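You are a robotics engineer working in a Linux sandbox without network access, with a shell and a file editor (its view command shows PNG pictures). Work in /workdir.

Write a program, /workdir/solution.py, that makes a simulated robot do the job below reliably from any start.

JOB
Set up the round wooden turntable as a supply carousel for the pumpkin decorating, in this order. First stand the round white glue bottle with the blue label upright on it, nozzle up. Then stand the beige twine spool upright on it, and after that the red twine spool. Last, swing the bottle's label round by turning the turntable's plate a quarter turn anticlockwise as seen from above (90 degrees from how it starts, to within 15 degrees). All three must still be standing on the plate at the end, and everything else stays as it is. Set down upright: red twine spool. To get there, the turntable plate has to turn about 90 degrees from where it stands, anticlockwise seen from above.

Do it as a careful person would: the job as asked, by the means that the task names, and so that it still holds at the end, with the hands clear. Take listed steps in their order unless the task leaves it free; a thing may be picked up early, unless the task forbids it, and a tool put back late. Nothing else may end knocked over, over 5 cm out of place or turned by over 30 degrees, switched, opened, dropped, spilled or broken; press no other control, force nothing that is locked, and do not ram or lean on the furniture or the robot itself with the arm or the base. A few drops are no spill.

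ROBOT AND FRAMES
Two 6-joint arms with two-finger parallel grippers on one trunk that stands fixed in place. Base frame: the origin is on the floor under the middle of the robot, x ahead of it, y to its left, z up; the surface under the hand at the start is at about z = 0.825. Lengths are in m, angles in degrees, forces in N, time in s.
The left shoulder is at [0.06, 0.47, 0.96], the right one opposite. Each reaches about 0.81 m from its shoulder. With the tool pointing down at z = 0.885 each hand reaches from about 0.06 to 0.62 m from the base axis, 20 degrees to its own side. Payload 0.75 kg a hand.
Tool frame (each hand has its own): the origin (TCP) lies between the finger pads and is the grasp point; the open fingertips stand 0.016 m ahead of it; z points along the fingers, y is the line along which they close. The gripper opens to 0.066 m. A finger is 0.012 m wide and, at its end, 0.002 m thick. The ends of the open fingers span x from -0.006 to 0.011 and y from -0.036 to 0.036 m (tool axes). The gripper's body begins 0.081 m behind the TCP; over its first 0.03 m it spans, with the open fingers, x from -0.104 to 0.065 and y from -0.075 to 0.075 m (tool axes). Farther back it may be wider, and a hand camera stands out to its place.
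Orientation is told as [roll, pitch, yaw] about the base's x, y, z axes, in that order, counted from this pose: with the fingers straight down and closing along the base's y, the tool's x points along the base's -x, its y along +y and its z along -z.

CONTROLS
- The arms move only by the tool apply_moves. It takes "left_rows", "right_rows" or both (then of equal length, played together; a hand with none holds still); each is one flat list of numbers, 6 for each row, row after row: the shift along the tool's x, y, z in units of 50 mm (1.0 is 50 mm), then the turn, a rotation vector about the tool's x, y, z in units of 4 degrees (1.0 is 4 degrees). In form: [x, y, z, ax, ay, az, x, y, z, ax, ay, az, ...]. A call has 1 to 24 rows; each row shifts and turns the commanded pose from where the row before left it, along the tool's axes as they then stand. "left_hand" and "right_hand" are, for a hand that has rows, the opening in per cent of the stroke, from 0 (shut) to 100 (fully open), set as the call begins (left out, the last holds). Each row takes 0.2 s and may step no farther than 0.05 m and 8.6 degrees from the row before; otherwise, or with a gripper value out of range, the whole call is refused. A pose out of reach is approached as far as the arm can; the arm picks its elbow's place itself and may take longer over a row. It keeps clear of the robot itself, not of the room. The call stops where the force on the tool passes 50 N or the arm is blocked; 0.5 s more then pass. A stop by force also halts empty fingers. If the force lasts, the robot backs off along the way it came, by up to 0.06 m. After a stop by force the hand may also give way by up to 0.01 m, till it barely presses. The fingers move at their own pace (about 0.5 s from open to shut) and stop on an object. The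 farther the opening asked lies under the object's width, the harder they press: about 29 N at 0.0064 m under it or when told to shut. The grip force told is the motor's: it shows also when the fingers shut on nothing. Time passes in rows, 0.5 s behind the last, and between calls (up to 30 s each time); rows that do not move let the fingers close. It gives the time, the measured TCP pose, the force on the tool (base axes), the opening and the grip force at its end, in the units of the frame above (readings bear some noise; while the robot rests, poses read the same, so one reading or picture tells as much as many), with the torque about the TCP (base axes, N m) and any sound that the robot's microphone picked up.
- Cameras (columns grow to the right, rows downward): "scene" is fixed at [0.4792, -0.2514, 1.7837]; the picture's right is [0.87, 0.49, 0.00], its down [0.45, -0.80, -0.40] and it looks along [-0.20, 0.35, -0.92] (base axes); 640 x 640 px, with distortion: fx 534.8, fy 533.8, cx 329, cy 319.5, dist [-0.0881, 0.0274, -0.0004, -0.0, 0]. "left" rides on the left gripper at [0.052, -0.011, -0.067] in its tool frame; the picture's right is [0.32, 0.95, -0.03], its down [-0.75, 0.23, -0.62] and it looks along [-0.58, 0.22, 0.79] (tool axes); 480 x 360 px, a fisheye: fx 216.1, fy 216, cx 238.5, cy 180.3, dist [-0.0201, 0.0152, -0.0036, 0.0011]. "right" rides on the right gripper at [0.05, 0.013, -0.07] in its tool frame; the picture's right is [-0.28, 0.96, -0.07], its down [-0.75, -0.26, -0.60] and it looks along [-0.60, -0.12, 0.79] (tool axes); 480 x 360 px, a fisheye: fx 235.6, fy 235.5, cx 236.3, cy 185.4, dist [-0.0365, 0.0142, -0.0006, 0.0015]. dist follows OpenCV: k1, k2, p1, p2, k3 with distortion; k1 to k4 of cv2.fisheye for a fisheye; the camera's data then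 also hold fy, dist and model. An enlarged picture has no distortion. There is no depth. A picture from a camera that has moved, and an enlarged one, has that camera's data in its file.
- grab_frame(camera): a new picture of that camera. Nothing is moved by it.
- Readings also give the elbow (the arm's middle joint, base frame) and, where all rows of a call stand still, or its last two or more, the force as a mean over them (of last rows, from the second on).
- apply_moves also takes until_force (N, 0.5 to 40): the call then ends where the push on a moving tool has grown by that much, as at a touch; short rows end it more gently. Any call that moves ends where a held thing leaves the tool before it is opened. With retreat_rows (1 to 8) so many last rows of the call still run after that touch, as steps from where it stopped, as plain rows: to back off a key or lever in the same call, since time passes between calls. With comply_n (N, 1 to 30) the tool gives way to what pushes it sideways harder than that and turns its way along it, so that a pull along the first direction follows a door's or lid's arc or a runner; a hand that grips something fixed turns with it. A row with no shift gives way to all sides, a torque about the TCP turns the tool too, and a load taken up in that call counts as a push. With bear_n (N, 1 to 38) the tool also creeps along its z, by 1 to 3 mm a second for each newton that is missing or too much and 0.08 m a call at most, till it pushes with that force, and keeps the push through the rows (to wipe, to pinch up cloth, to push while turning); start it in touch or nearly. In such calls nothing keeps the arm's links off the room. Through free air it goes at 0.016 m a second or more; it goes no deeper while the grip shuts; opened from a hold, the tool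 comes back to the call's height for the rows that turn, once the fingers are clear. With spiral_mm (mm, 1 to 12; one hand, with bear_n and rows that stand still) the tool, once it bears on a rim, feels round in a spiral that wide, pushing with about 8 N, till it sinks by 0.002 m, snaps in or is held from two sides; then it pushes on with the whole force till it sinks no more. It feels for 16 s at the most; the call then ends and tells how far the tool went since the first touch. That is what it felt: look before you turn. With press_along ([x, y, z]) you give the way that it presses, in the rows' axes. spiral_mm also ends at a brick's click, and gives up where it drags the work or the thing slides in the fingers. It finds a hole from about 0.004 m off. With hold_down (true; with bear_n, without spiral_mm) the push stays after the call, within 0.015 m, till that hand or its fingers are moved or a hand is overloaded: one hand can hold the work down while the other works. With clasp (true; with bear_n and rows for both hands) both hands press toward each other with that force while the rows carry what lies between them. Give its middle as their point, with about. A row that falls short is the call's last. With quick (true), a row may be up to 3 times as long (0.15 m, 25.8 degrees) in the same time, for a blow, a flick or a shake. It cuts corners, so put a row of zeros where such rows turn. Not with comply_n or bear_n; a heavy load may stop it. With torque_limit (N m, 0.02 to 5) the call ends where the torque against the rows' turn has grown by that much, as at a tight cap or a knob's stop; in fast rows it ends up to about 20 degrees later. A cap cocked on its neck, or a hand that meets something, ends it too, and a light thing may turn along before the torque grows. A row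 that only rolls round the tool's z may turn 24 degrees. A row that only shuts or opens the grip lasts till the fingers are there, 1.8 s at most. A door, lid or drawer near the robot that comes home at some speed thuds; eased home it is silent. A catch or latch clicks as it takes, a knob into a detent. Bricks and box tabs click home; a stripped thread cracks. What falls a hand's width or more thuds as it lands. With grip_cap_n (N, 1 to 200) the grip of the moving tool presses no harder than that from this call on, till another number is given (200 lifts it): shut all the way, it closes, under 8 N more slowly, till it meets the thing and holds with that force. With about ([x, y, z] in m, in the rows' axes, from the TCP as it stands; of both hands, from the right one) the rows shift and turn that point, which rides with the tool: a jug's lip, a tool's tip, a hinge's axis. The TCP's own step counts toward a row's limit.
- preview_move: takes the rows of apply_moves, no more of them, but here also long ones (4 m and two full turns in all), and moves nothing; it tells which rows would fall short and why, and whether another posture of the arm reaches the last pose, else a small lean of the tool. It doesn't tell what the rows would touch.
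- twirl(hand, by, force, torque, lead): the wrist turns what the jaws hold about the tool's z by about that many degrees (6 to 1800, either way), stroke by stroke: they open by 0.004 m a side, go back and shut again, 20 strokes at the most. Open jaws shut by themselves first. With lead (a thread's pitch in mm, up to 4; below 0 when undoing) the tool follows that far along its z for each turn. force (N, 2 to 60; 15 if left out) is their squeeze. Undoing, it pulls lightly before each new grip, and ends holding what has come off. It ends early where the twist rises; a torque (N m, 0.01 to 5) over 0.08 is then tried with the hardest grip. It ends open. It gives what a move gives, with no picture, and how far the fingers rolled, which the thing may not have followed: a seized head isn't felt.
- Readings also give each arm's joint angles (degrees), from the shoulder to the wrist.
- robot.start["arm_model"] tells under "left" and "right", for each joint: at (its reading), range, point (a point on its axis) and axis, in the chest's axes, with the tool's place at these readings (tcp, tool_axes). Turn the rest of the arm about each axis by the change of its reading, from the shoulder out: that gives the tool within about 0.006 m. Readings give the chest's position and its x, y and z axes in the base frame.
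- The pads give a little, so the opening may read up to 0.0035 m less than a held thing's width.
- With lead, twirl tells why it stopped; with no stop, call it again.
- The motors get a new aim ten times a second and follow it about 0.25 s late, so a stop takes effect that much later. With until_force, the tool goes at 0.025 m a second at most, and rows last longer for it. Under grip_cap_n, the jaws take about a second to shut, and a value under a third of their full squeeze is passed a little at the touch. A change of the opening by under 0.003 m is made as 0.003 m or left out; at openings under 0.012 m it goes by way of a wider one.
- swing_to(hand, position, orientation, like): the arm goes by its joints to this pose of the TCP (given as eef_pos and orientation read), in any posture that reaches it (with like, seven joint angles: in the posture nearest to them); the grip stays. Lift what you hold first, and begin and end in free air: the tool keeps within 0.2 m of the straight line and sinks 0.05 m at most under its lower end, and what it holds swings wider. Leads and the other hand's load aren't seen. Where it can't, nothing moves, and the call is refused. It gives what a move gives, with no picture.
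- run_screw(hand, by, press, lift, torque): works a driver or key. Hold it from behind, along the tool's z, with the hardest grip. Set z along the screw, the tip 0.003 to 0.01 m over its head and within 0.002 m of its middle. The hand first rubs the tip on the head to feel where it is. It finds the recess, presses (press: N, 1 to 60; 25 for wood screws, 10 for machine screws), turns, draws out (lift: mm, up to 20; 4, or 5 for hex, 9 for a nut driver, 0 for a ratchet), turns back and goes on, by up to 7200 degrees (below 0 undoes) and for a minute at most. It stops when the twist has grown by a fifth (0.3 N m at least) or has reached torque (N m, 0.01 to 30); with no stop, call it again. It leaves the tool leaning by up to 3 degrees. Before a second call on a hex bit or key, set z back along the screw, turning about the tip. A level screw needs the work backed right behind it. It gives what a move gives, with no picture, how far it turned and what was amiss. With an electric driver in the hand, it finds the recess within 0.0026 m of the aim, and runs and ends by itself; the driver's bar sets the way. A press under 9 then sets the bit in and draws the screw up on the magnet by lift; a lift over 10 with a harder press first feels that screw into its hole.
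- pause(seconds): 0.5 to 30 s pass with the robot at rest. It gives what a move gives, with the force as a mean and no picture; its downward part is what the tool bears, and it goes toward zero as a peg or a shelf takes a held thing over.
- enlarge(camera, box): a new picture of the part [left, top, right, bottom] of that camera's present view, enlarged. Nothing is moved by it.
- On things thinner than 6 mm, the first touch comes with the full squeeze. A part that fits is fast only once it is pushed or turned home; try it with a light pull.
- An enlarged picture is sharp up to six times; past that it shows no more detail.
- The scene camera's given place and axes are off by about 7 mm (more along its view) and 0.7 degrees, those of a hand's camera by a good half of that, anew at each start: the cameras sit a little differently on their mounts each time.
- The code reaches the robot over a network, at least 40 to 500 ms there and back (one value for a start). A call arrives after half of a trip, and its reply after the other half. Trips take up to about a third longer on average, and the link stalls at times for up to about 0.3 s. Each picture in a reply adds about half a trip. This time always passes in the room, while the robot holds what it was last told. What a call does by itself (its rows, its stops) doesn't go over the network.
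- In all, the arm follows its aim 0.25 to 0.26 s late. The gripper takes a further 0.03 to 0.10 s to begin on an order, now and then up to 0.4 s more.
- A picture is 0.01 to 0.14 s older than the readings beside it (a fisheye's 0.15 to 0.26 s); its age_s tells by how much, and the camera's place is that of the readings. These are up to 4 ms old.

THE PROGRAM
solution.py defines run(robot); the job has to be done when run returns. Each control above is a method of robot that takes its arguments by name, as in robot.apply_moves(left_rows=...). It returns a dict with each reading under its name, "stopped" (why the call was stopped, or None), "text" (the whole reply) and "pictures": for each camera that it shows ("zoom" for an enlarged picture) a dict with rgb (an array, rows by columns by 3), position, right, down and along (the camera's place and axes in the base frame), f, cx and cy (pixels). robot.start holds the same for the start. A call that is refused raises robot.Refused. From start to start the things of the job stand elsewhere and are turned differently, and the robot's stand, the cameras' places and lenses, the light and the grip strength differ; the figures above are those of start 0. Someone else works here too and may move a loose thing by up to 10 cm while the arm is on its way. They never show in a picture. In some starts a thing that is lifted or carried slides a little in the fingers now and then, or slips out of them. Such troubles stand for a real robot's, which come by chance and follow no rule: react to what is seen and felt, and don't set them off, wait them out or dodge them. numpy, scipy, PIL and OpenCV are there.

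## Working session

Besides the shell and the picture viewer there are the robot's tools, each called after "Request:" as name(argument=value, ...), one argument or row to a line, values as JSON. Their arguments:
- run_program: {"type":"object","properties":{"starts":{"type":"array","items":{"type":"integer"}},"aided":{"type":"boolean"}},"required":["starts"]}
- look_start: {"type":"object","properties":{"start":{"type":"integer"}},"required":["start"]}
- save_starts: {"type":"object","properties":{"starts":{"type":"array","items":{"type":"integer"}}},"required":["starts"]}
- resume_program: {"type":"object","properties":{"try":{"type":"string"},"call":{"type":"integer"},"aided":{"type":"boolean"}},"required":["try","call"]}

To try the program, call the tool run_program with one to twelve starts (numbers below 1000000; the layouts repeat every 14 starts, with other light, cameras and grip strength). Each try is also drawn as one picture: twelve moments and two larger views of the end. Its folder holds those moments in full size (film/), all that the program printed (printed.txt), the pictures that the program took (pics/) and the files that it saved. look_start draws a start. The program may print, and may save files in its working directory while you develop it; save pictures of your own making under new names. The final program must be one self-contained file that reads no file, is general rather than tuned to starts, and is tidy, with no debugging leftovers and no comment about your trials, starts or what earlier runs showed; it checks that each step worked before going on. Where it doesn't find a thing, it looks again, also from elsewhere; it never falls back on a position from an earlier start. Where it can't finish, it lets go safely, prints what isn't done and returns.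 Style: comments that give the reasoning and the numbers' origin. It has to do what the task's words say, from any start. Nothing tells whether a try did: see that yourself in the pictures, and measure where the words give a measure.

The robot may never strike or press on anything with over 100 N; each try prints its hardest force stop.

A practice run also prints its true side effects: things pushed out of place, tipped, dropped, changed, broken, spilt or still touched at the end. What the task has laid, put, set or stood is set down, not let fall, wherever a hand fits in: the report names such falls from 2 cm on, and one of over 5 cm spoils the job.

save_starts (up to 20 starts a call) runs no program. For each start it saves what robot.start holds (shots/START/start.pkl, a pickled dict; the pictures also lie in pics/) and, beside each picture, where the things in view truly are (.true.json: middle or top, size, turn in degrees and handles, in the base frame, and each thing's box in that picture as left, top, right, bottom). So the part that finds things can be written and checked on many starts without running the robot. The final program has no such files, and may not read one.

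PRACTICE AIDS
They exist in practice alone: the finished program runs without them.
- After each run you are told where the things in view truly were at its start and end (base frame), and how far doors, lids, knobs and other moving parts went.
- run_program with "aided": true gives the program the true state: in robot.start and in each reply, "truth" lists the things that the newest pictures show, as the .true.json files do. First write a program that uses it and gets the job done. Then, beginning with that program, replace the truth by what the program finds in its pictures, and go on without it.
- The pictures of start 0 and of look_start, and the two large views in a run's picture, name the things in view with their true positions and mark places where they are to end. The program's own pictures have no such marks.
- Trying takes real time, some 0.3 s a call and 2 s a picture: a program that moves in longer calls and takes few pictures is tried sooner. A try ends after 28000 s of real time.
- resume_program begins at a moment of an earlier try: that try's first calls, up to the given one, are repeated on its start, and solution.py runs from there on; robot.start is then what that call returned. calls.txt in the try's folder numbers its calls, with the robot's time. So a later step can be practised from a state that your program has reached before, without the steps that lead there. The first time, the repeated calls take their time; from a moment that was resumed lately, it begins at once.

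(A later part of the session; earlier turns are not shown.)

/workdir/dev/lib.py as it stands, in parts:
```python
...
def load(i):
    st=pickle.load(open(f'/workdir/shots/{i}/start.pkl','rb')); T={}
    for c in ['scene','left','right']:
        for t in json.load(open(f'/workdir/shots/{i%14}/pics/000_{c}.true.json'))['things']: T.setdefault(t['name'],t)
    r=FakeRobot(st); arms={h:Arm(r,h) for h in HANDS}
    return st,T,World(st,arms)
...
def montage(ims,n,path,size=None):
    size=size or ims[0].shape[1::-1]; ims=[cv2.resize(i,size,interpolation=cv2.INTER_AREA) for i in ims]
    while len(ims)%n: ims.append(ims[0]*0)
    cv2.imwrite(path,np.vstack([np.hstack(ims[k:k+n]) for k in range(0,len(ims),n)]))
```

```bash
cd /workdir && cat parts/60_world.py; cat dev/lib.py dev/t1.py
```

```text
# -------------------------------------------------------------------------------------- estimate

class World:
    """All that is known, as one Gaussian over named groups of numbers (an iterated Kalman filter).

    Methods that take `states` work on a stack of candidate state vectors at once.
    """

    SEEN = 0.45  # the share of its outline that a thing must show to count as seen

    def __init__(self, start, arms):
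        self.arms = arms
        self.plate, *self.things = things_of_the_job()
        self.mean, self.cov, self.slots = np.zeros(0), np.zeros((0, 0)), {}
        self.random = np.random.default_rng(0)
        self.assume("table", 0.78, [0.07])  # a work table's height, and no more than that
        self.assume("scene", 0, [0.007, 0.007, 0.012] + [0.6 * DEG] * 3)
        self.mounts = {}
        for hand in HANDS:
            # A hand's error of 2 to 6 degrees acts like offsets of the joints, mostly in the wrist.
            self.assume((hand, "joints"), 0, np.array([1, 1, 1.5, 3, 3, 3]) * DEG)
            self.assume((hand, "stand"), 0, [0.004] * 3)
            self.assume((hand, "mount"), 0, [0.004] * 3 + [0.4 * DEG] * 3)
            self.renew_posture(hand)
            tool = Rotation.from_euler("xyz", start[hand + "_orientation"], degrees=True).as_matrix() @ TOOL_DOWN
            place, axes = camera_pose(start["pictures"][hand])
            self.mounts[hand] = (place - start[hand + "_eef_pos"]) @ tool, tool.T @ axes
        self.tips_seen = set()
        for thing in [self.plate] + self.things:
            self.assume((thing, "size"), *thing.guess)

    def assume(self, name, mean, spread):
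        """Forget what was known of a group of numbers, and start from this."""
        if name not in self.slots:
            self.slots[name] = len(self.mean) + np.arange(len(spread))
            self.mean, self.cov = np.pad(self.mean, (0, len(spread))), np.pad(self.cov, (0, len(spread)))
        slot = self.slots[name]
        self.mean[slot] = mean
        self.cov[slot, :] = self.cov[:, slot] = 0
        self.cov[slot, slot] = np.square(spread)

    def renew_posture(self, hand):
        """Sag and play add an error of their own in each posture."""
        self.assume((hand, "posture"), 0, [0.002] * 3 + [0.5 * DEG] * 3)

    def rest(self, thing, support, middle, heading=None, spread=0.02):
        """Take it that the thing stands about there or, given the heading of its top, lies there."""
        thing.support, thing.lying = support, heading is not None
        thing.axes = about(2, heading) @ about(1, np.pi / 2) if thing.lying else np.eye(3)
        self.assume((thing, "place"), [*middle[:2], 0, 0, 0, 0],
                    [spread, spread, 0.001, 0.3 * DEG, 0.3 * DEG, (8 if thing.lying else 0.1) * DEG])

    def loosen(self, thing, spread):
        """Let the next picture alone say where the thing is: it may have been moved."""
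        middle, axes, _, _ = self.where(thing)
        self.rest(thing, thing.support, middle, heading_of(axes[:, 2]) if thing.lying else None, spread)

    # ---- from numbers to poses

    def part(self, states, name):
        return states[..., self.slots[name]]

    def height(self, support, states=None):
        """The height of the table or of the plate's top."""
        states = self.mean if states is None else states
        if support == "table":
            return self.part(states, "table")[..., 0]
        middle, _, _, thickness = self.where(self.plate, states)
        return middle[..., 2] + thickness / 2

    def where(self, thing, states=None):
        """The thing's middle, axes, radius and length."""
        states = self.mean if states is None else states
        size, place = self.part(states, (thing, "size")), self.part(states, (thing, "place"))
        radius, length = size[..., 0], size[..., 0] * size[..., 1]
        axes = turn(place[..., 3:]) @ thing.axes
        if thing.support in HANDS:
            tcp, tool = self.tool(thing.support, self.arms[thing.support].joints, states)
            return tcp + apply(tool, place[..., :3]), tool @ axes, radius, length
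        rise = thing.pedestal * radius + (radius if thing.lying else length / 2)
        return place[..., :3] + (self.height(thing.support, states) + rise)[..., None] * UP, axes, radius, length

    def hand_error(self, hand, joints, states):
        """The shift and the turn from a hand's pose as read to its true pose."""
        error = self.part(states, (hand, "joints")) @ self.arms[hand].chain.jacobian(joints).T
        error = error + self.part(states, (hand, "posture"))
        return error[..., :3] + self.part(states, (hand, "stand")), turn(error[..., 3:])

    def tool(self, hand, joints, states=None):
        """The true pose of a hand at these readings."""
        shift, turned = self.hand_error(hand, joints, self.mean if states is None else states)
        place, axes = self.arms[hand].chain.pose(joints)
        return place + shift, turned @ axes

    def as_read(self, hand, place, axes, joints):
        """What a hand must read, in about this posture, to be truly at this pose."""
        shift, turned = self.hand_error(hand, joints, self.mean)
        return place - shift, turned.T @ axes

    def camera(self, view, states=None):
        """The true pose of a picture's camera."""
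        states = self.mean if states is None else states
        if view.camera == "scene":
            error = self.part(states, "scene")
            return view.place + error[..., :3], turn(error[..., 3:]) @ view.axes
        tcp, tool = self.tool(view.camera, view.joints, states)
        place, axes = self.mount(view.camera, states)
        return tcp + apply(tool, place), tool @ axes

    def mount(self, hand, states):
        error, (place, axes) = self.part(states, (hand, "mount")), self.mounts[hand]
        return place + error[..., :3], turn(error[..., 3:]) @ axes

    def relative(self, view, thing, states):
        """The camera's place in the thing's frame, the turn from that frame to the camera's, and the size."""
        eye, camera = self.camera(view, states)
        middle, axes, radius, length = self.where(thing, states)
        return apply(inverse(axes), eye - middle), inverse(axes) @ camera, radius, length

    def project(self, view, points):
        eye, camera = self.camera(view)
        return view.pixels((points - eye) @ camera)

    def on_plane(self, view, pixels, height):
        """The points at this height that the pixels show; none for those that look along or up."""
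        eye, camera = self.camera(view)
        rays = view.rays(pixels) @ camera.T
        rays = rays[rays[:, 2] < -0.1]
        return eye + rays * (height - eye[2]) / rays[:, 2:]

    # ---- comparing with a picture

    def view(self, picture, hand=None):
        """A new picture, with what the robot itself hides marked."""
        view = View(picture, self.arms.get(hand))
        if hand:
            self.renew_posture(hand)
            self.find_fingertips(view)
        eye, camera = self.camera(view)
        for arm in self.arms.values():
            fingers = finger_balls(arm.width)
            groups = [posed(fingers[side * fingers[:, 1] > 0], *self.tool(arm.hand, arm.joints)) for side in (-1, 1)]
            if arm.hand != hand:
                groups += list(arm_balls(arm.chain, arm.joints)[:, None])
            for balls in groups:
                view.cover(posed(balls, -eye @ camera, camera.T) + [0, 0, 0, 0.002 if arm.hand == hand else 0.008])
        return view

    def find_fingertips(self, view):
        """The open fingertips in a hand's picture tell how its camera really sits on the hand."""
        hand = view.camera
        if hand in self.tips_seen or self.arms[hand].width < STROKE - 0.001:
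            return
        tips = np.array([[0.008, side * STROKE / 2, TIP] for side in (-1, 1)])

        def expected(states):
            place, axes = self.mount(hand, states)
            return view.pixels((tips - place[..., None, :]) @ axes)

        found = [view.fingertip(pixel, side) for pixel, side in zip(expected(self.mean), (-1, 1))]
        if any(pixel is None for pixel in found):
            return
        mean, cov = self.adjust(self.mean, lambda states: (expected(states) - found).reshape(-1, 4) / 1.5, 30.0)
        if np.abs(expected(mean) - found).max() < 2.5 and np.abs(self.part(mean, (hand, "mount"))[:3]).max() < 0.013:
            self.mean, self.cov = mean, cov
            self.tips_seen.add(hand)

    def match(self, view, thing, states, reach):
        """For each state: the share of the edges that the picture shows, and the share not hidden.

        The colours are compared `reach` metres inside and outside of each edge.
        """
        eye, to_camera, radius, length = self.relative(view, thing, states)
        shares = []
        for edges, colour in thing.features():
            points, normals, shown = edges(eye, radius, length)
            points = points - eye[:, None]
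            step = np.maximum(min(reach, (0.2 if colour in ("pale", "blue") else 0.6) * radius[0]),
                              1.5 * np.linalg.norm(points, axis=-1, keepdims=True) / view.f)
            inner, outer = (view.pixels((points + side * step * normals) @ to_camera) for side in (-1, 1))
            if colour == "pale":  # white on white: any change of shade will do, but no blue outside
                change = np.abs(view.sample(None, inner) - view.sample(None, outer)).max(-1)
                fits = view.sample(colour, inner) * ramp(change, 0.01, 0.07) - 2 * view.sample("blue", outer)
            else:
                fits = view.sample(colour, inner) - view.sample(colour, outer)
            free = shown * view.sample("open", inner) * view.sample("open", outer)
            shares.append([(fits * free).sum(1), free.sum(1), shown.sum(1)])
        fitting, free, shown = np.sum(shares, axis=0)
        return fitting / np.maximum(shown, 1), free / np.maximum(shown, 1)

    def shows(self, view, thing, state):
        """Whether the picture shows the thing there: None where too much of that place is hidden."""
        (fitting,), (free,) = self.match(view, thing, state[None], 0.004)
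        return None if free < (0.15 if thing is self.plate else 0.4) else fitting / free > self.SEEN

    def search(self, view, things):
        """Among states drawn from the estimate, close in on those that match the picture best."""
        values, vectors = np.linalg.eigh(self.cov)
        best, roots = self.mean, (vectors * np.sqrt(np.maximum(values, 0))).T * 1.3
        for reach in (0.03, 0.02, 0.012, 0.007, 0.004, 0.003):
            states = np.vstack([self.mean, best, best + self.random.normal(size=(400, len(roots))) @ roots])
            scores = sum(self.match(view, thing, states, reach)[0] * (2 if thing is self.plate else 1)
                         for thing in things)
            leaders = states[np.argsort(-scores)[:50]]
            best, roots = leaders[:12].mean(0), (leaders - leaders.mean(0)) / np.sqrt(len(leaders))
        return best

    def trace(self, view, thing, state, reach):
        """Find the edges near where the state puts them.

        Each gives a point of the thing and the plane through the camera in which that point lies.
        """
        eye, (to_camera,), radius, length = self.relative(view, thing, state[None])
        found = []
        for edges, colour in thing.features():
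            points, normals, shown = edges(eye, radius, length)
            if not shown.any():
                continue
            points, normals = points[shown], normals[shown] @ to_camera
            ahead = (points - eye) @ to_camera
            pixel = np.linalg.norm(ahead, axis=1) / view.f  # a pixel's size at each point
            window = max(reach / np.median(pixel), reach / 0.0012)
            offsets = np.arange(-window - 3, window + 3.1, 0.5)
            across = ahead[:, None] + normals[:, None] * (pixel[:, None] * offsets)[..., None]
            pixels = view.pixels(across)
            image, inside, free = (view.sample(name, pixels) for name in (None, colour, "open"))
            # An edge is a sharp change of colour with the thing's own colour 3 px inside it.
            change = np.linalg.norm(image[:, 7:-5] - image[:, 5:-7], axis=-1) * free[:, :-12] * free[:, 12:]
            if colour == "pale":
                strength = 0.15 * np.sqrt(change) * inside[:, :-12] * (1 - view.sample("blue", pixels)[:, 12:])
            else:
                strength = change * np.maximum(inside[:, :-12] - inside[:, 12:], 0)
            strength *= np.exp(-0.5 * (offsets[6:-6] / window) ** 2)
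            good = strength.max(1) > 0.018
            rays = unit(across[np.arange(len(points)), strength.argmax(1) + 6])
            planes = unit(normals - rays * dot(normals, rays)[:, None])
            # An edge is good to about 0.7 px, and the shapes are true to about 0.7 mm.
            error = np.hypot(0.7, 0.0007 / pixel) / view.f
            found.append(((points / [radius[0], radius[0], length[0]])[good], (planes / error[:, None])[good]))
        return [np.concatenate(part) for part in zip(*found)]

    def adjust(self, state, misfit, tolerance=1.5, weights=1.0):
        """The mean and covariance that best join the estimate with new misfits (in units of their error)."""
        known, step = np.linalg.inv(self.cov), 1e-5
        for _ in range(4):
            values = misfit(np.vstack([state, state + step * np.eye(len(state))]))
            slopes = (values[1:] - values[0]) / step
            trust = weights / (1 + (values[0] / tolerance) ** 2)  # stray edges count for little
            cov = np.linalg.inv(known + (slopes * trust) @ slopes.T)
            state = state - cov @ (slopes @ (trust * values[0]) + known @ (state - self.mean))
        return state, (cov + cov.T) / 2

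    def update(self, view, things=None):
        """Refine the estimate by a picture; return the things that it shows about where they were."""
        things = [thing for thing in things or [self.plate] + self.things
                  if thing.support in ("table", "plate", view.camera)
                  and self.shows(view, thing, self.mean) is not None]
        if not things:
            return []
        state = self.search(view, things)
        for reach in (0.007, 0.004, 0.0025):
            traces = {thing: self.trace(view, thing, state, reach) for thing in things
                      if self.shows(view, thing, state)}
            traces = {thing: trace for thing, trace in traces.items() if len(trace[0]) >= 8}
            if not traces:
                return []

            def misfit(states):
                values = []
                for thing, (points, planes) in traces.items():
                    eye, to_camera, radius, length = self.relative(view, thing, states)
                    points = points * np.stack([radius, radius, length], axis=-1)[:, None]
                    values.append(dot(unit(points - eye[:, None]) @ to_camera, planes))
                return np.hstack(values)

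            # Neighbouring edge points err alike, so a thing counts as 15 independent ones at most.
            weights = np.concatenate([np.full(len(p), min(1, 15 / len(p))) for p, _ in traces.values()])
            state, cov = self.adjust(state, misfit, weights=weights)
        self.mean, self.cov = state, cov
        return list(traces)

    # ---- finding things whose place is not known

    def find_plate(self, view):
        """Look for a wood-coloured disc of about the turntable's size."""
        wood = cv2.morphologyEx(np.uint8(view.maps["wood"] > 0.5), cv2.MORPH_CLOSE, np.ones((5, 5)))
        wood = cv2.morphologyEx(wood, cv2.MORPH_OPEN, np.ones((15, 15)))  # drops tape and the table's edge
        height, best = self.height("table") + 0.04, (0.35, None)
        for contour in cv2.findContours(wood, cv2.RETR_EXTERNAL, cv2.CHAIN_APPROX_NONE)[0]:
            points = self.on_plane(view, contour[:, 0].astype(float), height)[:, :2]
            for _ in range(150 if len(points) > 100 else 0):
                three = points[self.random.choice(len(points), 3, replace=False)]
                *middle, _ = np.linalg.lstsq(np.c_[2 * three, np.ones(3)], dot(three, three), rcond=None)[0]
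                radius = np.linalg.norm(three[0] - middle)
                on_rim = np.abs(np.linalg.norm(points - middle, axis=1) - radius) < 0.04 * radius
                covered = len(np.unique(heading_of(points[on_rim] - middle) // (5 * DEG))) / 72
                if 0.09 < radius < 0.26 and covered > best[0]:
                    best = covered, (middle, radius)
        if best[1] is None:
            return False
        middle, radius = best[1]
        if (self.plate, "place") not in self.slots:
            self.assume((self.plate, "size"), [radius, self.plate.guess[0, 1]], [0.05, self.plate.guess[1, 1]])
        self.rest(self.plate, "table", middle)
        return True

    def find(self, view, thing):
        """Try the thing standing and lying wherever its colour shows, and take the best match."""
        centre, _, plate_radius, _ = self.where(self.plate)
        radius, slender = self.part(self.mean, (thing, "size"))
        colour = view.maps["blue" if thing.bands else thing.colour] * view.maps["open"]
        pixels = np.argwhere(cv2.erode(colour, np.ones((3, 3))) > 0.5)[:, ::-1].astype(float)
        best = self.SEEN, None
        for support, lying in itertools.product(("table", "plate"), (False, True)):
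            places = self.on_plane(view, pixels, self.height(support) + radius * (1 if lying else slender / 2))
            places = np.unique((places[:, :2] / 0.008).round(), axis=0) * 0.008
            off = np.linalg.norm(places - centre[:2], axis=1)
            places = places[off < plate_radius if support == "plate" else (off > plate_radius) & (off < 0.6)]
            if not len(places):
                continue
            self.rest(thing, support, centre, 0.0 if lying else None)
            headings = np.arange(0, 360 if thing.bands else 180, 15) * DEG if lying else [0.0]
            tries = np.array([[*place, heading] for place in places for heading in headings])
            for reach, spread in ((0.008, 0.006), (0.005, 0.003), (0.004, 0.0015), (0.003, 0)):
                scores = np.concatenate([self.match_at(view, thing, tries[first:first + 2000], reach)
                                         for first in range(0, len(tries), 2000)])
                if not spread and scores.max() > best[0]:
                    *place, heading = tries[scores.argmax()]
                    best = scores.max(), (support, place, heading if lying else None)
                tries = np.repeat(tries[np.argsort(-scores)[:25]], 24, axis=0)
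                tries += self.random.normal(size=tries.shape) * [spread, spread, lying * spread / 0.05]
        thing.support = None
        if best[1]:
            self.rest(thing, *best[1])
        return best[1] is not None

    def match_at(self, view, thing, tries, reach):
        """The match for each try (x, y, heading)."""
        states = np.tile(self.mean, (len(tries), 1))
        states[:, self.slots[thing, "place"][[0, 1, 5]]] = tries
        fitting, free = self.match(view, thing, states, reach)
        return fitting / np.maximum(free, 0.8)


import glob,pickle,json,sys,time,os
for _f in sorted(glob.glob('/workdir/parts/*.py')): exec(compile(open(_f).read(),_f,'exec'))
np.set_printoptions(precision=1,suppress=True,linewidth=190)
NAMES={'turntable':'turntable','glue bottle':'craft glue bottle','beige spool':'jute twine spool','red spool':'red twine spool'}
class FakeRobot:
    Refused=KeyError
    def __init__(s,st): s.start=st
def load(i):
    st=pickle.load(open(f'/workdir/shots/{i}/start.pkl','rb')); T={}
    for c in ['scene','left','right']:
        for t in json.load(open(f'/workdir/shots/{i%14}/pics/000_{c}.true.json'))['things']: T.setdefault(t['name'],t)
    r=FakeRobot(st); arms={h:Arm(r,h) for h in HANDS}
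    return st,T,World(st,arms)
def draw(w,v,tag='',state=None):
    im=np.ascontiguousarray(np.uint8(np.clip(v.image[:,:,::-1]*215,0,255))); im[...,0]=np.where(v.maps['open']<.5,np.maximum(im[...,0],110),im[...,0])
    st=(w.mean if state is None else state)[None]
    for t in [w.plate]+w.things:
        if t.support is None: continue
        eye,tc,r,l=w.relative(v,t,st)
        for e,c in t.features():
            p,n,s=e(eye,r,l)
            for u in v.pixels(((p-eye[:,None])@tc)[s]): cv2.circle(im,tuple(np.int32(u*8)),10,(0,255,0) if c!='blue' else (0,200,255),-1,cv2.LINE_AA,3)
    cv2.putText(im,tag,(5,20),0,.6,(0,0,255),2); return im
def errs(w,T):
    o=[]
    for t in [w.plate]+w.things:
        if t.support is None: o.append(t.name[:3]+' LOST'); continue
        m,a,r,l=w.where(t); tt=T[NAMES[t.name]]
        if t is w.plate: o.append(f"pl{(m+UP*l/2-tt['top'])*1000} R{r/(tt['size'][0]/2**.5):.3f}")
        else: o.append(f"{t.name[:3]}{(m-tt['centre'])[:2]*1000}{'L' if t.lying else 'S'} r{r/(sum(tt['size'][:2])/4):.2f} l{l/tt['size'][2]:.2f}"+(f" h{wrap(heading_of(a[:,2])-(tt['yaw']+90)*DEG)/DEG:.0f}" if t.lying else ''))
    return ' '.join(o)
def scores(w,v):
    o=[]
    for t in [w.plate]+w.things:
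        if t.support is None: o.append('-'); continue
        (a,),(b,)=w.match(v,t,w.mean[None],.004); o.append(f'{a/max(b,.01):.2f}/{b:.1f}')
    return ' '.join(o)
def montage(ims,n,path,size=None):
    size=size or ims[0].shape[1::-1]; ims=[cv2.resize(i,size,interpolation=cv2.INTER_AREA) for i in ims]
    while len(ims)%n: ims.append(ims[0]*0)
    cv2.imwrite(path,np.vstack([np.hstack(ims[k:k+n]) for k in range(0,len(ims),n)]))
from lib import *
for s in map(int,sys.argv[1:]):
    st,T,w=load(s); _,log=pickle.load(open(f'runs/005_start{s}/log.pkl','rb')); ims=[]; print('start',s)
    log=log[:2]+[('start',h,st['pictures'][h],st) for h in HANDS]+log[2:]
    for tag,cam,pic,rd in log:
        t0=time.time()
        if rd:
            for a in w.arms.values(): a.note(rd)
        v=w.view(pic,cam if cam in HANDS else None)
        if w.plate.support is None and not w.find_plate(v): print(tag,'no plate'); continue
        for t in w.things:
            if t.support is None: w.find(v,t)
        seen=w.update(v)
        print(f'{tag:6s}{cam[0]}',''.join(t.name[0] for t in seen).ljust(4),scores(w,v),errs(w,T),round(time.time()-t0,1))
        ims.append(draw(w,v,tag))
    montage([ims[k] for k in (2,3,6,7,14,20) if k<len(ims)],3,f'v/t{s}.png')
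```

```bash
cd /workdir && python3 dev/t1.py 0
```

```text
start 0
park  s tgbr 0.87/1.0 0.65/1.0 0.85/1.0 0.99/1.0 pl[ -6.7  28.  -26.1] R1.049 glu[-4.5 32.2]L r0.98 l0.98 h-5 bei[-6.5 19.1]S r1.10 l1.03 red[ 5.2 33.5]S r1.07 l0.98 0.8
park  z tgbr 0.90/1.0 0.68/1.0 0.90/1.0 1.00/1.0 pl[ -4.9  26.8 -22.4] R1.046 glu[-3.7 30.8]L r0.98 l0.98 h-5 bei[-5.4 19.4]S r1.10 l0.99 red[ 5.7 32.6]S r1.07 l0.96 0.3
start l tgr  1.00/0.4 0.60/1.0 0.00/0.0 0.97/1.0 pl[-1.3 13.7  1.4] R1.016 glu[-3.6 12.7]L r0.95 l0.95 h-4 bei[ 0.  12.1]S r1.07 l0.96 red[ 0.4 16.7]S r1.04 l0.94 0.3
start r tb   0.96/0.6 0.28/0.8 0.91/1.0 0.00/0.0 pl[-2.5 10.3  0.6] R1.017 glu[-5.   9.7]L r0.95 l0.95 h-4 bei[-0.7  8.3]S r1.06 l0.94 red[-0.7 14.1]S r1.04 l0.94 0.3
surveyl tgr  0.76/0.5 0.49/0.6 0.27/0.9 0.99/1.0 pl[-1.3 10.   1. ] R1.018 glu[-3.9  9.8]L r0.96 l0.95 h-4 bei[0.5 7.9]S r1.06 l0.94 red[ 0.6 14.5]S r1.04 l0.95 0.3
b15   l tgr  1.00/0.3 0.66/1.0 0.00/0.0 1.00/1.0 pl[-1.1  8.2  4.9] R1.012 glu[-4.4  6. ]L r0.95 l0.95 h-4 bei[0.7 7.4]S r1.06 l0.93 red[-1.6  9.8]S r1.03 l0.94 0.3
b10   l tgr  0.99/0.2 0.64/0.9 0.00/0.0 0.97/1.0 pl[-1.4  8.   6.6] R1.010 glu[-5.   5.3]L r0.95 l0.95 h-4 bei[0.5 7.6]S r1.05 l0.92 red[-2.7  8.9]S r1.02 l0.94 0.3
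b5    l gr   0.98/0.1 0.60/0.9 0.00/0.0 1.00/1.0 pl[-1.4  7.7  8.8] R1.007 glu[-5.3  4.4]L r0.95 l0.94 h-3 bei[0.6 7.9]S r1.05 l0.92 red[-3.5  8.1]S r1.02 l0.94 0.2
b10up l gr   0.88/0.1 0.56/0.9 0.00/0.0 0.97/1.0 pl[-1.3  7.6  9.3] R1.005 glu[-5.3  4.1]L r0.95 l0.94 h-3 bei[0.7 8.1]S r1.05 l0.92 red[-3.8  7.7]S r1.02 l0.94 0.2
b10t  l tgr  0.95/0.2 0.70/1.0 0.00/0.0 0.96/1.0 pl[-1.3  8.2  9.3] R1.006 glu[-4.9  4.7]L r0.95 l0.94 h-3 bei[0.5 8.5]S r1.05 l0.92 red[-3.4  8. ]S r1.02 l0.94 0.3
b15y  l tgr  0.98/0.2 0.84/1.0 0.00/0.0 1.00/0.8 pl[-1.3  8.5  9.1] R1.007 glu[-5.  5.]L r0.95 l0.95 h-3 bei[0.5 8.7]S r1.05 l0.92 red[-3.4  7.9]S r1.02 l0.94 0.3
b15y  l tg   0.92/0.4 0.55/1.0 0.00/0.0 0.00/0.0 pl[-1.1  8.4  9.2] R1.008 glu[-4.6  5.1]L r0.95 l0.95 h-3 bei[0.6 8.4]S r1.05 l0.92 red[-2.8  8. ]S r1.02 l0.95 0.2
r15   l r    1.00/0.1 0.00/0.1 0.00/0.0 0.94/1.0 pl[-1.4  8.4  9.2] R1.008 glu[-5.2  5.1]L r0.95 l0.95 h-3 bei[0.5 8.4]S r1.05 l0.92 red[-3.4  8.2]S r1.02 l0.95 0.1
r10   l r    0.00/0.0 0.00/0.0 0.00/0.0 0.94/1.0 pl[-1.5  8.5  9.3] R1.007 glu[-5.3  5.1]L r0.95 l0.95 h-3 bei[0.5 8.6]S r1.05 l0.91 red[-3.6  8.3]S r1.02 l0.95 0.1
r6    l r    0.00/0.0 0.00/0.0 0.00/0.0 1.00/1.0 pl[-1.6  8.6  9.8] R1.006 glu[-5.5  5. ]L r0.95 l0.95 h-3 bei[0.5 8.8]S r1.05 l0.91 red[-4.   8.1]S r1.01 l0.95 0.1
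r15   l r    1.00/0.1 0.07/0.1 0.00/0.0 0.94/1.0 pl[-1.6  8.7  9.9] R1.006 glu[-5.5  5.1]L r0.95 l0.95 h-3 bei[0.3 9. ]S r1.05 l0.91 red[-4.1  8.3]S r1.01 l0.95 0.1
c20   l tbr  0.92/0.5 0.00/0.0 0.64/1.0 0.93/1.0 pl[-2.3  9.1  8.7] R1.009 glu[-5.9  6. ]L r0.95 l0.95 h-3 bei[-0.1  8.9]S r1.04 l0.93 red[-4.1  9. ]S r1.01 l0.95 0.2
c12   l tr   0.76/0.5 0.00/0.0 0.12/0.9 0.94/1.0 pl[-2.3  9.2  7.1] R1.011 glu[-5.7  6.5]L r0.95 l0.95 h-3 bei[-0.1  8.5]S r1.05 l0.93 red[-3.6  9.5]S r1.02 l0.95 0.2
c13h  l t    0.99/0.4 0.00/0.0 0.05/1.0 0.11/0.0 pl[-2.4  9.1  5.9] R1.011 glu[-5.8  6.6]L r0.95 l0.95 h-3 bei[-0.1  8.4]S r1.05 l0.93 red[-3.7  9.5]S r1.02 l0.95 0.2
j0.2  r tbr  0.82/0.8 1.00/0.2 0.78/1.0 0.58/1.0 pl[-3.3  7.7  3.7] R1.014 glu[-6.1  5.6]L r0.96 l0.95 h-3 bei[-1.2  6.6]S r1.05 l0.93 red[-3.6  8.1]S r1.02 l0.95 0.2
j0.12 r tbr  0.84/0.8 0.89/0.2 0.77/1.0 0.63/1.0 pl[-3.8  7.3  4.6] R1.015 glu[-6.3  5.2]L r0.96 l0.95 h-4 bei[-1.7  6.3]S r1.05 l0.93 red[-3.9  7.5]S r1.02 l0.95 0.2
j0.07 r tbr  0.75/0.7 0.96/0.2 0.86/1.0 0.61/1.0 pl[-4.   7.1  4.9] R1.015 glu[-6.4  5. ]L r0.96 l0.95 h-4 bei[-1.8  6.1]S r1.04 l0.93 red[-4.1  7.2]S r1.02 l0.95 0.2
j0.2  r tbr  0.83/0.8 1.00/0.2 0.76/1.0 0.62/1.0 pl[-3.9  7.1  4.8] R1.016 glu[-6.4  5. ]L r0.96 l0.95 h-4 bei[-1.7  6.2]S r1.04 l0.93 red[-4.   7.3]S r1.02 l0.95 0.2
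c20   r tgr  0.87/0.5 0.53/1.0 0.00/0.0 0.90/1.0 pl[-4.7  7.   4.8] R1.014 glu[-6.9  4.6]L r0.95 l0.95 h-4 bei[-2.9  6.5]S r1.04 l0.93 red[-4.8  6.5]S r1.02 l0.95 0.3
c12   r tgr  0.72/0.5 0.46/0.9 0.00/0.0 0.83/0.9 pl[-4.6  7.   4.7] R1.015 glu[-6.8  4.7]L r0.95 l0.95 h-4 bei[-3.   6.3]S r1.04 l0.93 red[-4.4  6.5]S r1.02 l0.95 0.3
```

View /workdir/v/t0.png

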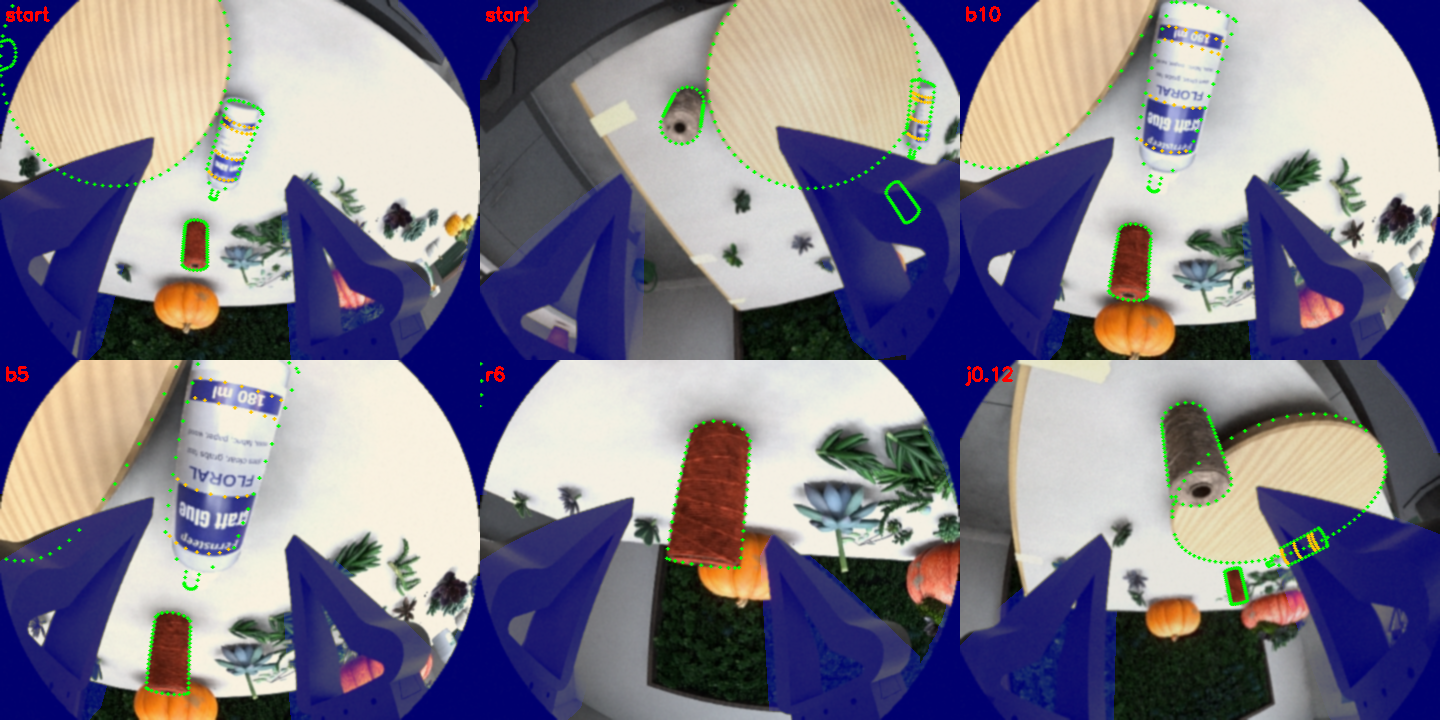

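```bash
cd /workdir && cat > dev/t2.py <<'EOF'
from lib import *
ims=[]
for s in (0,2,9,46):
    _,log=pickle.load(open(f'runs/005_start{s}/log.pkl','rb'))
    for tag,cam,pic,rd in log:
        if tag in('b10','b5'):
            ims.append(cv2.resize(pic['rgb'][0:240,120:360,::-1],None,fx=1.6,fy=1.6,interpolation=cv2.INTER_CUBIC))
montage(ims,4,'v/t2.png')
EOF
python3 dev/t2.py
```

```text
(no output)
```

View /workdir/v/t2.png

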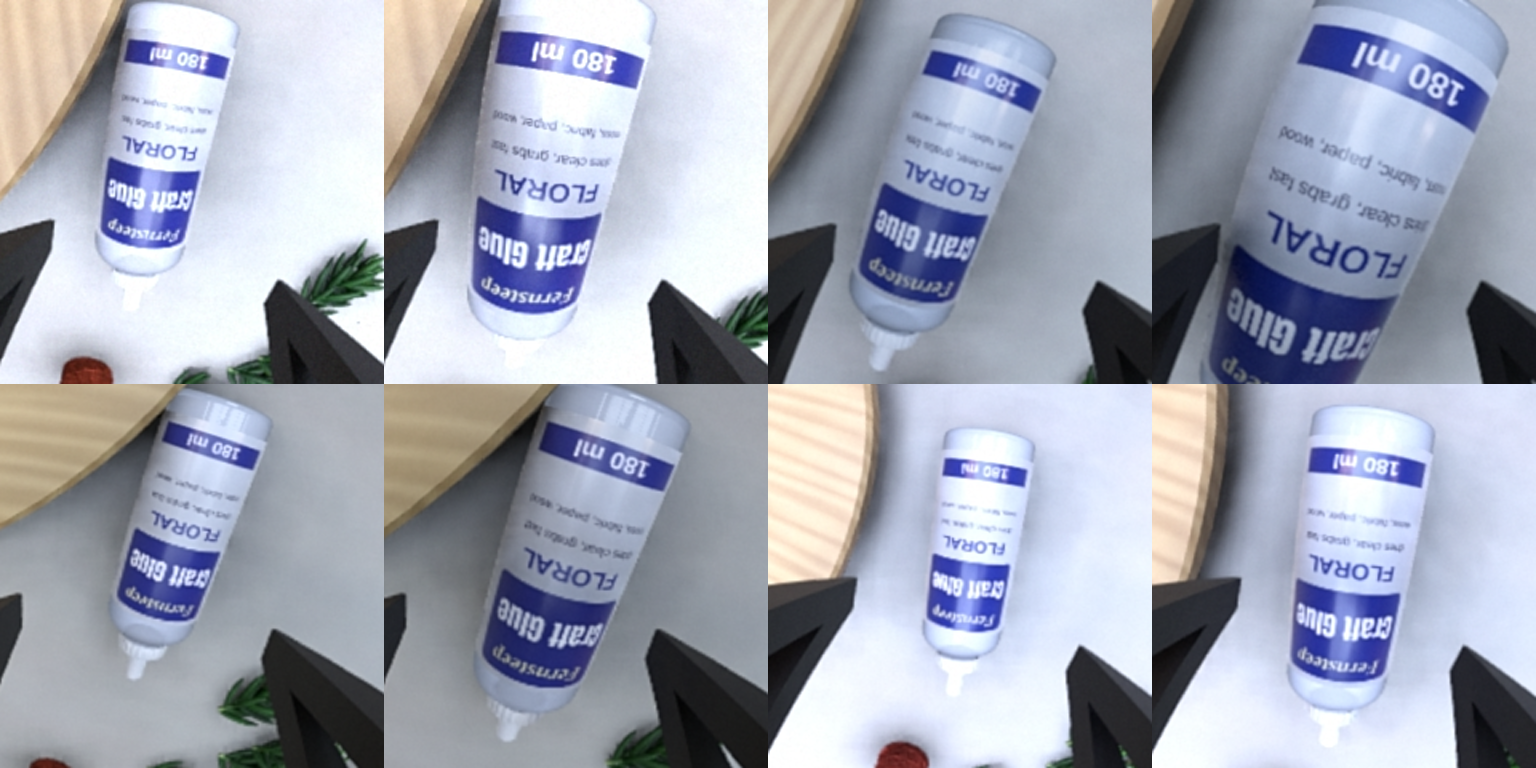

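```bash
cd /workdir && ls runs/007_start28 runs/007_start28/pics runs/006_start28 runs/006_start28/pics; cat dev/exp5.py; cat dev/exp3.py; cat runs/007_start28/calls.txt | head -70
```

```text
runs/006_start28:
calls.txt
film
film.png
out.txt
pics
printed.txt
solution.py

runs/006_start28/pics:
000_left.json
000_left.png
000_right.json
000_right.png
000_scene.json
000_scene.png
007_left.json
007_left.png
009_left.json
009_left.png
011_left.json
011_left.png

runs/007_start28:
calls.txt
film
film.png
out.txt
pics
pics.pkl
printed.txt
solution.py

runs/007_start28/pics:
000_left.json
000_left.png
000_right.json
000_right.png
000_scene.json
000_scene.png
007_left.json
007_left.png
009_left.json
009_left.png
011_left.json
011_left.png
023_left.json
023_left.png
025_right.json
025_right.png
026_zoom.json
026_zoom.png
035_left.json
035_left.png
038_left.json
038_left.png
042_left.json
042_left.png
from exp1 import *
# unwrap the bottle from close hand pictures (pose by hand-picked outline points)
ims=[]
for s,i in [(46,5),(9,5)]:
    T,log=pickle.load(open(f'runs/005_start{s}/log.pkl','rb')); tag,cam,pic,rd=log[i]
    x,e,n,sd,(R,t)=fit(pic,T,np.array(rd['left_eef_pos']))
    b=T['craft glue bottle']; L=b['size'][2]; r=.15*L; h=np.radians(b['yaw']+90); a=np.array([np.cos(h),np.sin(h),0]); sd=np.cross(UP,a); foot=np.array(b['centre'])-a*L/2
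    tt,ph=np.meshgrid(np.linspace(-.1,1.1,601),np.radians(np.linspace(-100,100,201)))
    P=foot+tt[...,None]*L*a+r*(np.cos(ph)[...,None]*UP+np.sin(ph)[...,None]*sd)
    uv=proj(pic,P.reshape(-1,3),R,t).reshape(201,601,2).astype(np.float32)
    ims.append(cv2.remap(pic['rgb'][:,:,::-1],uv[...,0],uv[...,1],1))
import json
def flat(pic,b,off):
    L=b['size'][2]; h=np.radians(b['yaw']+90); a=np.array([np.cos(h),np.sin(h),0]); c=np.array(b['centre'])+off; sd=unit(np.cross(pic['position']-c,a))
    tt,ss=np.meshgrid(np.linspace(-.1,1.1,601),np.linspace(-.2,.2,201))
    uv=proj(pic,(c+(tt[...,None]-.5)*L*a+ss[...,None]*L*sd).reshape(-1,3)).reshape(201,601,2).astype(np.float32)
    print(unit(pic['position']-c))
    return cv2.remap(pic['rgb'][:,:,::-1],uv[...,0],uv[...,1],2)
T,_=pickle.load(open('runs/005_start0/log.pkl','rb'))
for n in('013','020'):
    pic=json.load(open(f'runs/004_start0/pics/{n}_zoom.json')); pic['rgb']=cv2.imread(f'runs/004_start0/pics/{n}_zoom.png')[:,:,::-1]; pic['position']=np.array(pic['position'])
    ims.append(flat(pic,T['craft glue bottle'],np.array([-.004,.012,0])))
for im in ims:
    for k in range(11): cv2.line(im,(50+50*k,0),(50+50*k,12),(0,0,255),1)
cv2.imwrite('v/c.png',np.vstack([np.hstack([ims[0],ims[1]]),np.hstack([ims[2],ims[3]])]))
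from tru import *
import os
np.set_printoptions(precision=1,suppress=True,linewidth=170)
out=[]
for i in sorted(int(d) for d in os.listdir('shots')):
  s=pickle.load(open(f'shots/{i}/start.pkl','rb'))
  for h in ['left','right']:
    p=s['pictures'][h]; R=Ro.from_euler('xyz',s[h+'_orientation'],degrees=True).as_matrix()@D
    g=p['rgb'].astype(np.float32).max(2); tips=[]
    for sg in(-1,1):
        u=proj(p,np.array([[.006,sg*.034,.016],[0,sg*.033,-.005]])@R.T+s[h+'_eef_pos']).round().astype(int)
        x0,y0=u[0]-[30,30]; w=g[y0:y0+75,x0:x0+60]
        th=(np.percentile(w,90)+np.percentile(w,10))/2
        n,l=cv2.connectedComponents((w<th).astype(np.uint8)); k=np.bincount(l[l>0]).argmax()
        ys,xs=np.nonzero(l==k); top=ys==ys.min()
        if ys.min()>3 and (ys<ys.min()+6).sum()<150 and np.percentile(w,90)>2.5*np.percentile(w,10): tips.append([x0+xs[ys<=ys.min()+1].max() if sg<0 else x0+xs[ys<=ys.min()+1].min(),y0+ys.min()])
    if len(tips)==2:
        f=lambda x:(proj(p,(np.array([[.006,-.033,.016],[.006,.033,.016]])+x)@R.T+s[h+'_eef_pos'])-tips).ravel()
        o=least_squares(f,np.zeros(3),x_scale=.001)
        if abs(o.fun).max()<3: out.append(np.r_[o.x*1000,abs(o.fun).max()])
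out=np.array(out); print(len(out),np.median(out,0),out.mean(0),out.std(0),out.min(0),out.max(0))
1 2.0 s swing_to
2 3.3 s swing_to
3 4.5 s apply_moves
4 5.5 s apply_moves
5 6.7 s apply_moves
6 6.8 s grab_frame
7 8.2 s apply_moves
8 8.3 s grab_frame
9 10.4 s apply_moves
10 10.4 s grab_frame
11 11.4 s swing_to
12 12.7 s swing_to
13 14.0 s swing_to
14 15.3 s swing_to
15 16.6 s swing_to
16 21.0 s apply_moves
17 25.2 s apply_moves
18 25.3 s grab_frame
19 27.5 s swing_to
20 27.6 s grab_frame
21 27.7 s enlarge
22 29.9 s swing_to
23 31.3 s apply_moves
24 32.1 s apply_moves
25 32.9 s apply_moves
26 33.9 s apply_moves
27 34.7 s apply_moves
28 35.6 s apply_moves
29 35.7 s grab_frame
30 37.1 s apply_moves
31 37.2 s grab_frame
32 38.8 s apply_moves
33 39.7 s apply_moves
34 40.5 s apply_moves
35 40.6 s grab_frame
36 42.5 s apply_moves
37 44.4 s swing_to
38 46.0 s apply_moves
39 47.6 s apply_moves
40 48.6 s apply_moves
41 49.4 s apply_moves
42 50.2 s apply_moves
43 51.0 s apply_moves
44 51.8 s apply_moves
45 52.6 s apply_moves
46 54.2 s apply_moves
47 55.8 s apply_moves
48 57.6 s apply_moves
49 59.2 s apply_moves
50 60.8 s apply_moves
51 62.4 s apply_moves
52 63.8 s apply_moves
53 65.4 s apply_moves
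```

```bash
cd /workdir && python3 -c "
import cv2,numpy as np
fs=['023_left','025_right','026_zoom','035_left','038_left','042_left']
ims=[cv2.resize(cv2.imread(f'runs/007_start28/pics/{f}.png'),(480,360)) for f in fs]
cv2.imwrite('v/a.png',np.vstack([np.hstack(ims[:3]),np.hstack(ims[3:])]))"; cat solution.py | sed -n '/^def run/,$p'
```

```text
def run(robot):
    S={}; pics=[]; out=open('out.txt','w')
    def P(*a): print(*a,file=out,flush=True)
    note=Arm.note
    def n2(self,r):
        S['r']=r; S.update({t['name']:t for t in r.get('truth',[])}); note(self,r)
    Arm.note=n2
    L,R=Arm(robot,'left'),Arm(robot,'right')
    def rep(tag,tgt=None):
        b=S['craft glue bottle']; P(tag,S['r']['clock'],L.place*1000 if tgt is None else (L.place-tgt)*1000,S['r']['left_ft_force'],L.width,S['r']['left_gripper_force'],b['centre'],b['tilt'],S['turntable plate']['now'],S['turntable']['top'])
    def shot(tag,cam='left',box=None):
        r=robot.grab_frame(camera=cam) if box is None else robot.enlarge(camera=cam,box=box)
        pics.append((tag,list(r['pictures'].values())[0],S['craft glue bottle'],L.place,L.axes))
    def sw(a,p,ax):
        q=a.chain.solve(np.array(p),ax,a.joints)[0]
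        try: a.swing(q)
        except Setback as e: P(e); jrows(a,q)
    sw(R,[.28,-.45,1.08],TOOL_DOWN)
    b=np.array(S['craft glue bottle']['centre']); ln=S['craft glue bottle']['size'][2]; hd=(S['craft glue bottle']['yaw']+90)*DEG; c=np.array(S['turntable']['top']); Rp=S['turntable']['size'][0]/1.414
    G=about(2,hd)@about(0,-8*DEG)@about(1,15*DEG)@TOOL_DOWN; g=b+np.array([.003,0.002,0])
    sw(L,g-.09*G[:,2],G); rep('pre',g-.09*G[:,2])
    for d in (.06,.035,0): L.line(g-d*G[:,2],G); rep('app',g-d*G[:,2])
    shot('at'); L.open_to(0); rep('shut'); shot('shut')
    L.line(g+.09*UP,G,within=.01); rep('lift',g+.09*UP); shot('lift')
    h=heading_of(c-L.chain.shoulder); Pa=about(2,h)@about(1,-75*DEG)@TOOL_DOWN; p=c+.5*Rp*level(h)+UP*ln/2
    q0=L.joints; q1=L.chain.solve(p+.08*UP,Pa,q0)[0]
    def jrows(a,q1):
        n=int(np.abs(q1-a.joints).max()/(6*DEG))+1; before=a.joints; aim=a.aim; rows=[]
        for q in np.linspace(a.joints,q1,n+1)[1:]:
            last,aim=aim,a.aim_for(q,before); before=q
            steps=[a.chain.pose(last)]; steps+=between(steps[0],a.chain.pose(aim),.045,8*DEG)
            for (p0,a0),(p1,a1) in zip(steps,steps[1:]): rows+=[*((p1-p0)@a0/.05),*(turn_vector(a0.T@a1)/(4*DEG))]
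        for k in range(0,len(rows),144): a.rows(rows[k:k+144])
        a.aim=aim; P('jrows',(a.joints-q1)/DEG)
    try:
        r=robot.swing_to(hand='left',position=(p+.08*UP).tolist(),orientation=[0,-75,h/DEG]); P('no like ok'); L.note(r); L.aim=q1; jrows(L,q0)
    except robot.Refused as e: P('no like',e)
    for k,q in enumerate(np.linspace(q0,q1,5)):
        try: L.swing(q); rep('short swing ok')
        except Setback as e: P(k,e); jrows(L,q)
    jrows(L,q0); rep('down'); jrows(L,q1)
    rep('up',p+.08*UP); shot('up')
    j=np.array(S['jute twine spool']['centre'])
    sw(R,p+[-.07,-.12,.07],about(2,60*DEG)@about(1,-45*DEG)@TOOL_DOWN); shot('back','right'); shot('back','right',[120,60,360,240])
    sw(R,[.28,-.45,1.08],TOOL_DOWN)
    L.line(p+.02*UP,Pa); rep('over',p+.02*UP)
    f=L.follow
    def f2(*a,**k): o=f(*a,**k); rep('  step'); return o
    L.follow=f2; P(L.lower_to_touch(.04)); L.follow=f; shot('down')
    L.open_to(.066); rep('open'); shot('open')
    t=L.place-.07*level(h)+.01*UP; L.line(t,Pa); rep('back',t); shot('back')
    L.line(t+.08*UP,Pa,within=.02)
    a0=h+135*DEG; A=about(2,h)@about(1,-25*DEG)@TOOL_DOWN
    q=c+.75*Rp*level(a0)-TIP*A[:,2]
    sw(L,q+.08*UP,A); L.open_to(0); L.line(q+.02*UP,A); rep('over',q+.02*UP)
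    L.follow=f2; P(L.lower_to_touch(.04))
    for k in range(6):
        z=L.place[2]-.007
        L.follow([(np.r_[(c+.75*Rp*level(a0+(15*k+s)*DEG)-TIP*A[:,2])[:2],z],A) for s in (3,6,9,12,15)])
    L.line(L.place+.05*UP,A,within=.02); L.open_to(.066); rep('end')
    pickle.dump(pics,open('pics.pkl','wb'))
```

View /workdir/v/a.png

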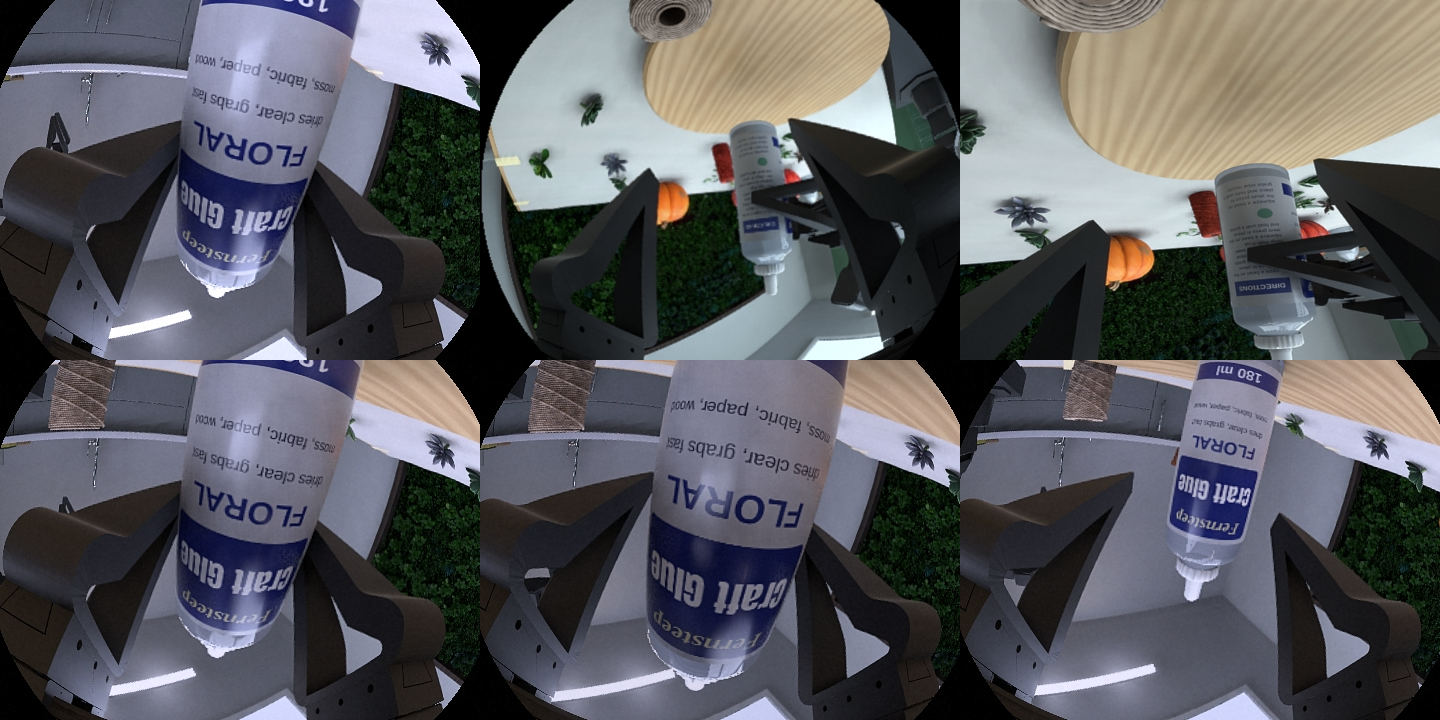

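```bash
cd /workdir && ls runs/004_start0/pics/*.png | tr '\n' ' '; python3 -c "
import cv2,numpy as np,glob
fs=sorted(glob.glob('runs/004_start0/pics/*zoom.png'))
ims=[cv2.putText(cv2.resize(cv2.imread(f),(300,300),interpolation=cv2.INTER_AREA),f[-12:-9],(5,20),0,.6,(0,0,255),2) for f in fs]
while len(ims)%5: ims.append(ims[0]*0)
cv2.imwrite('v/a.png',np.vstack([np.hstack(ims[k:k+5]) for k in range(0,len(ims),5)]))"
```

```text
runs/004_start0/pics/000_left.png runs/004_start0/pics/000_right.png runs/004_start0/pics/000_scene.png runs/004_start0/pics/012_left.png runs/004_start0/pics/013_zoom.png runs/004_start0/pics/020_zoom.png 
```

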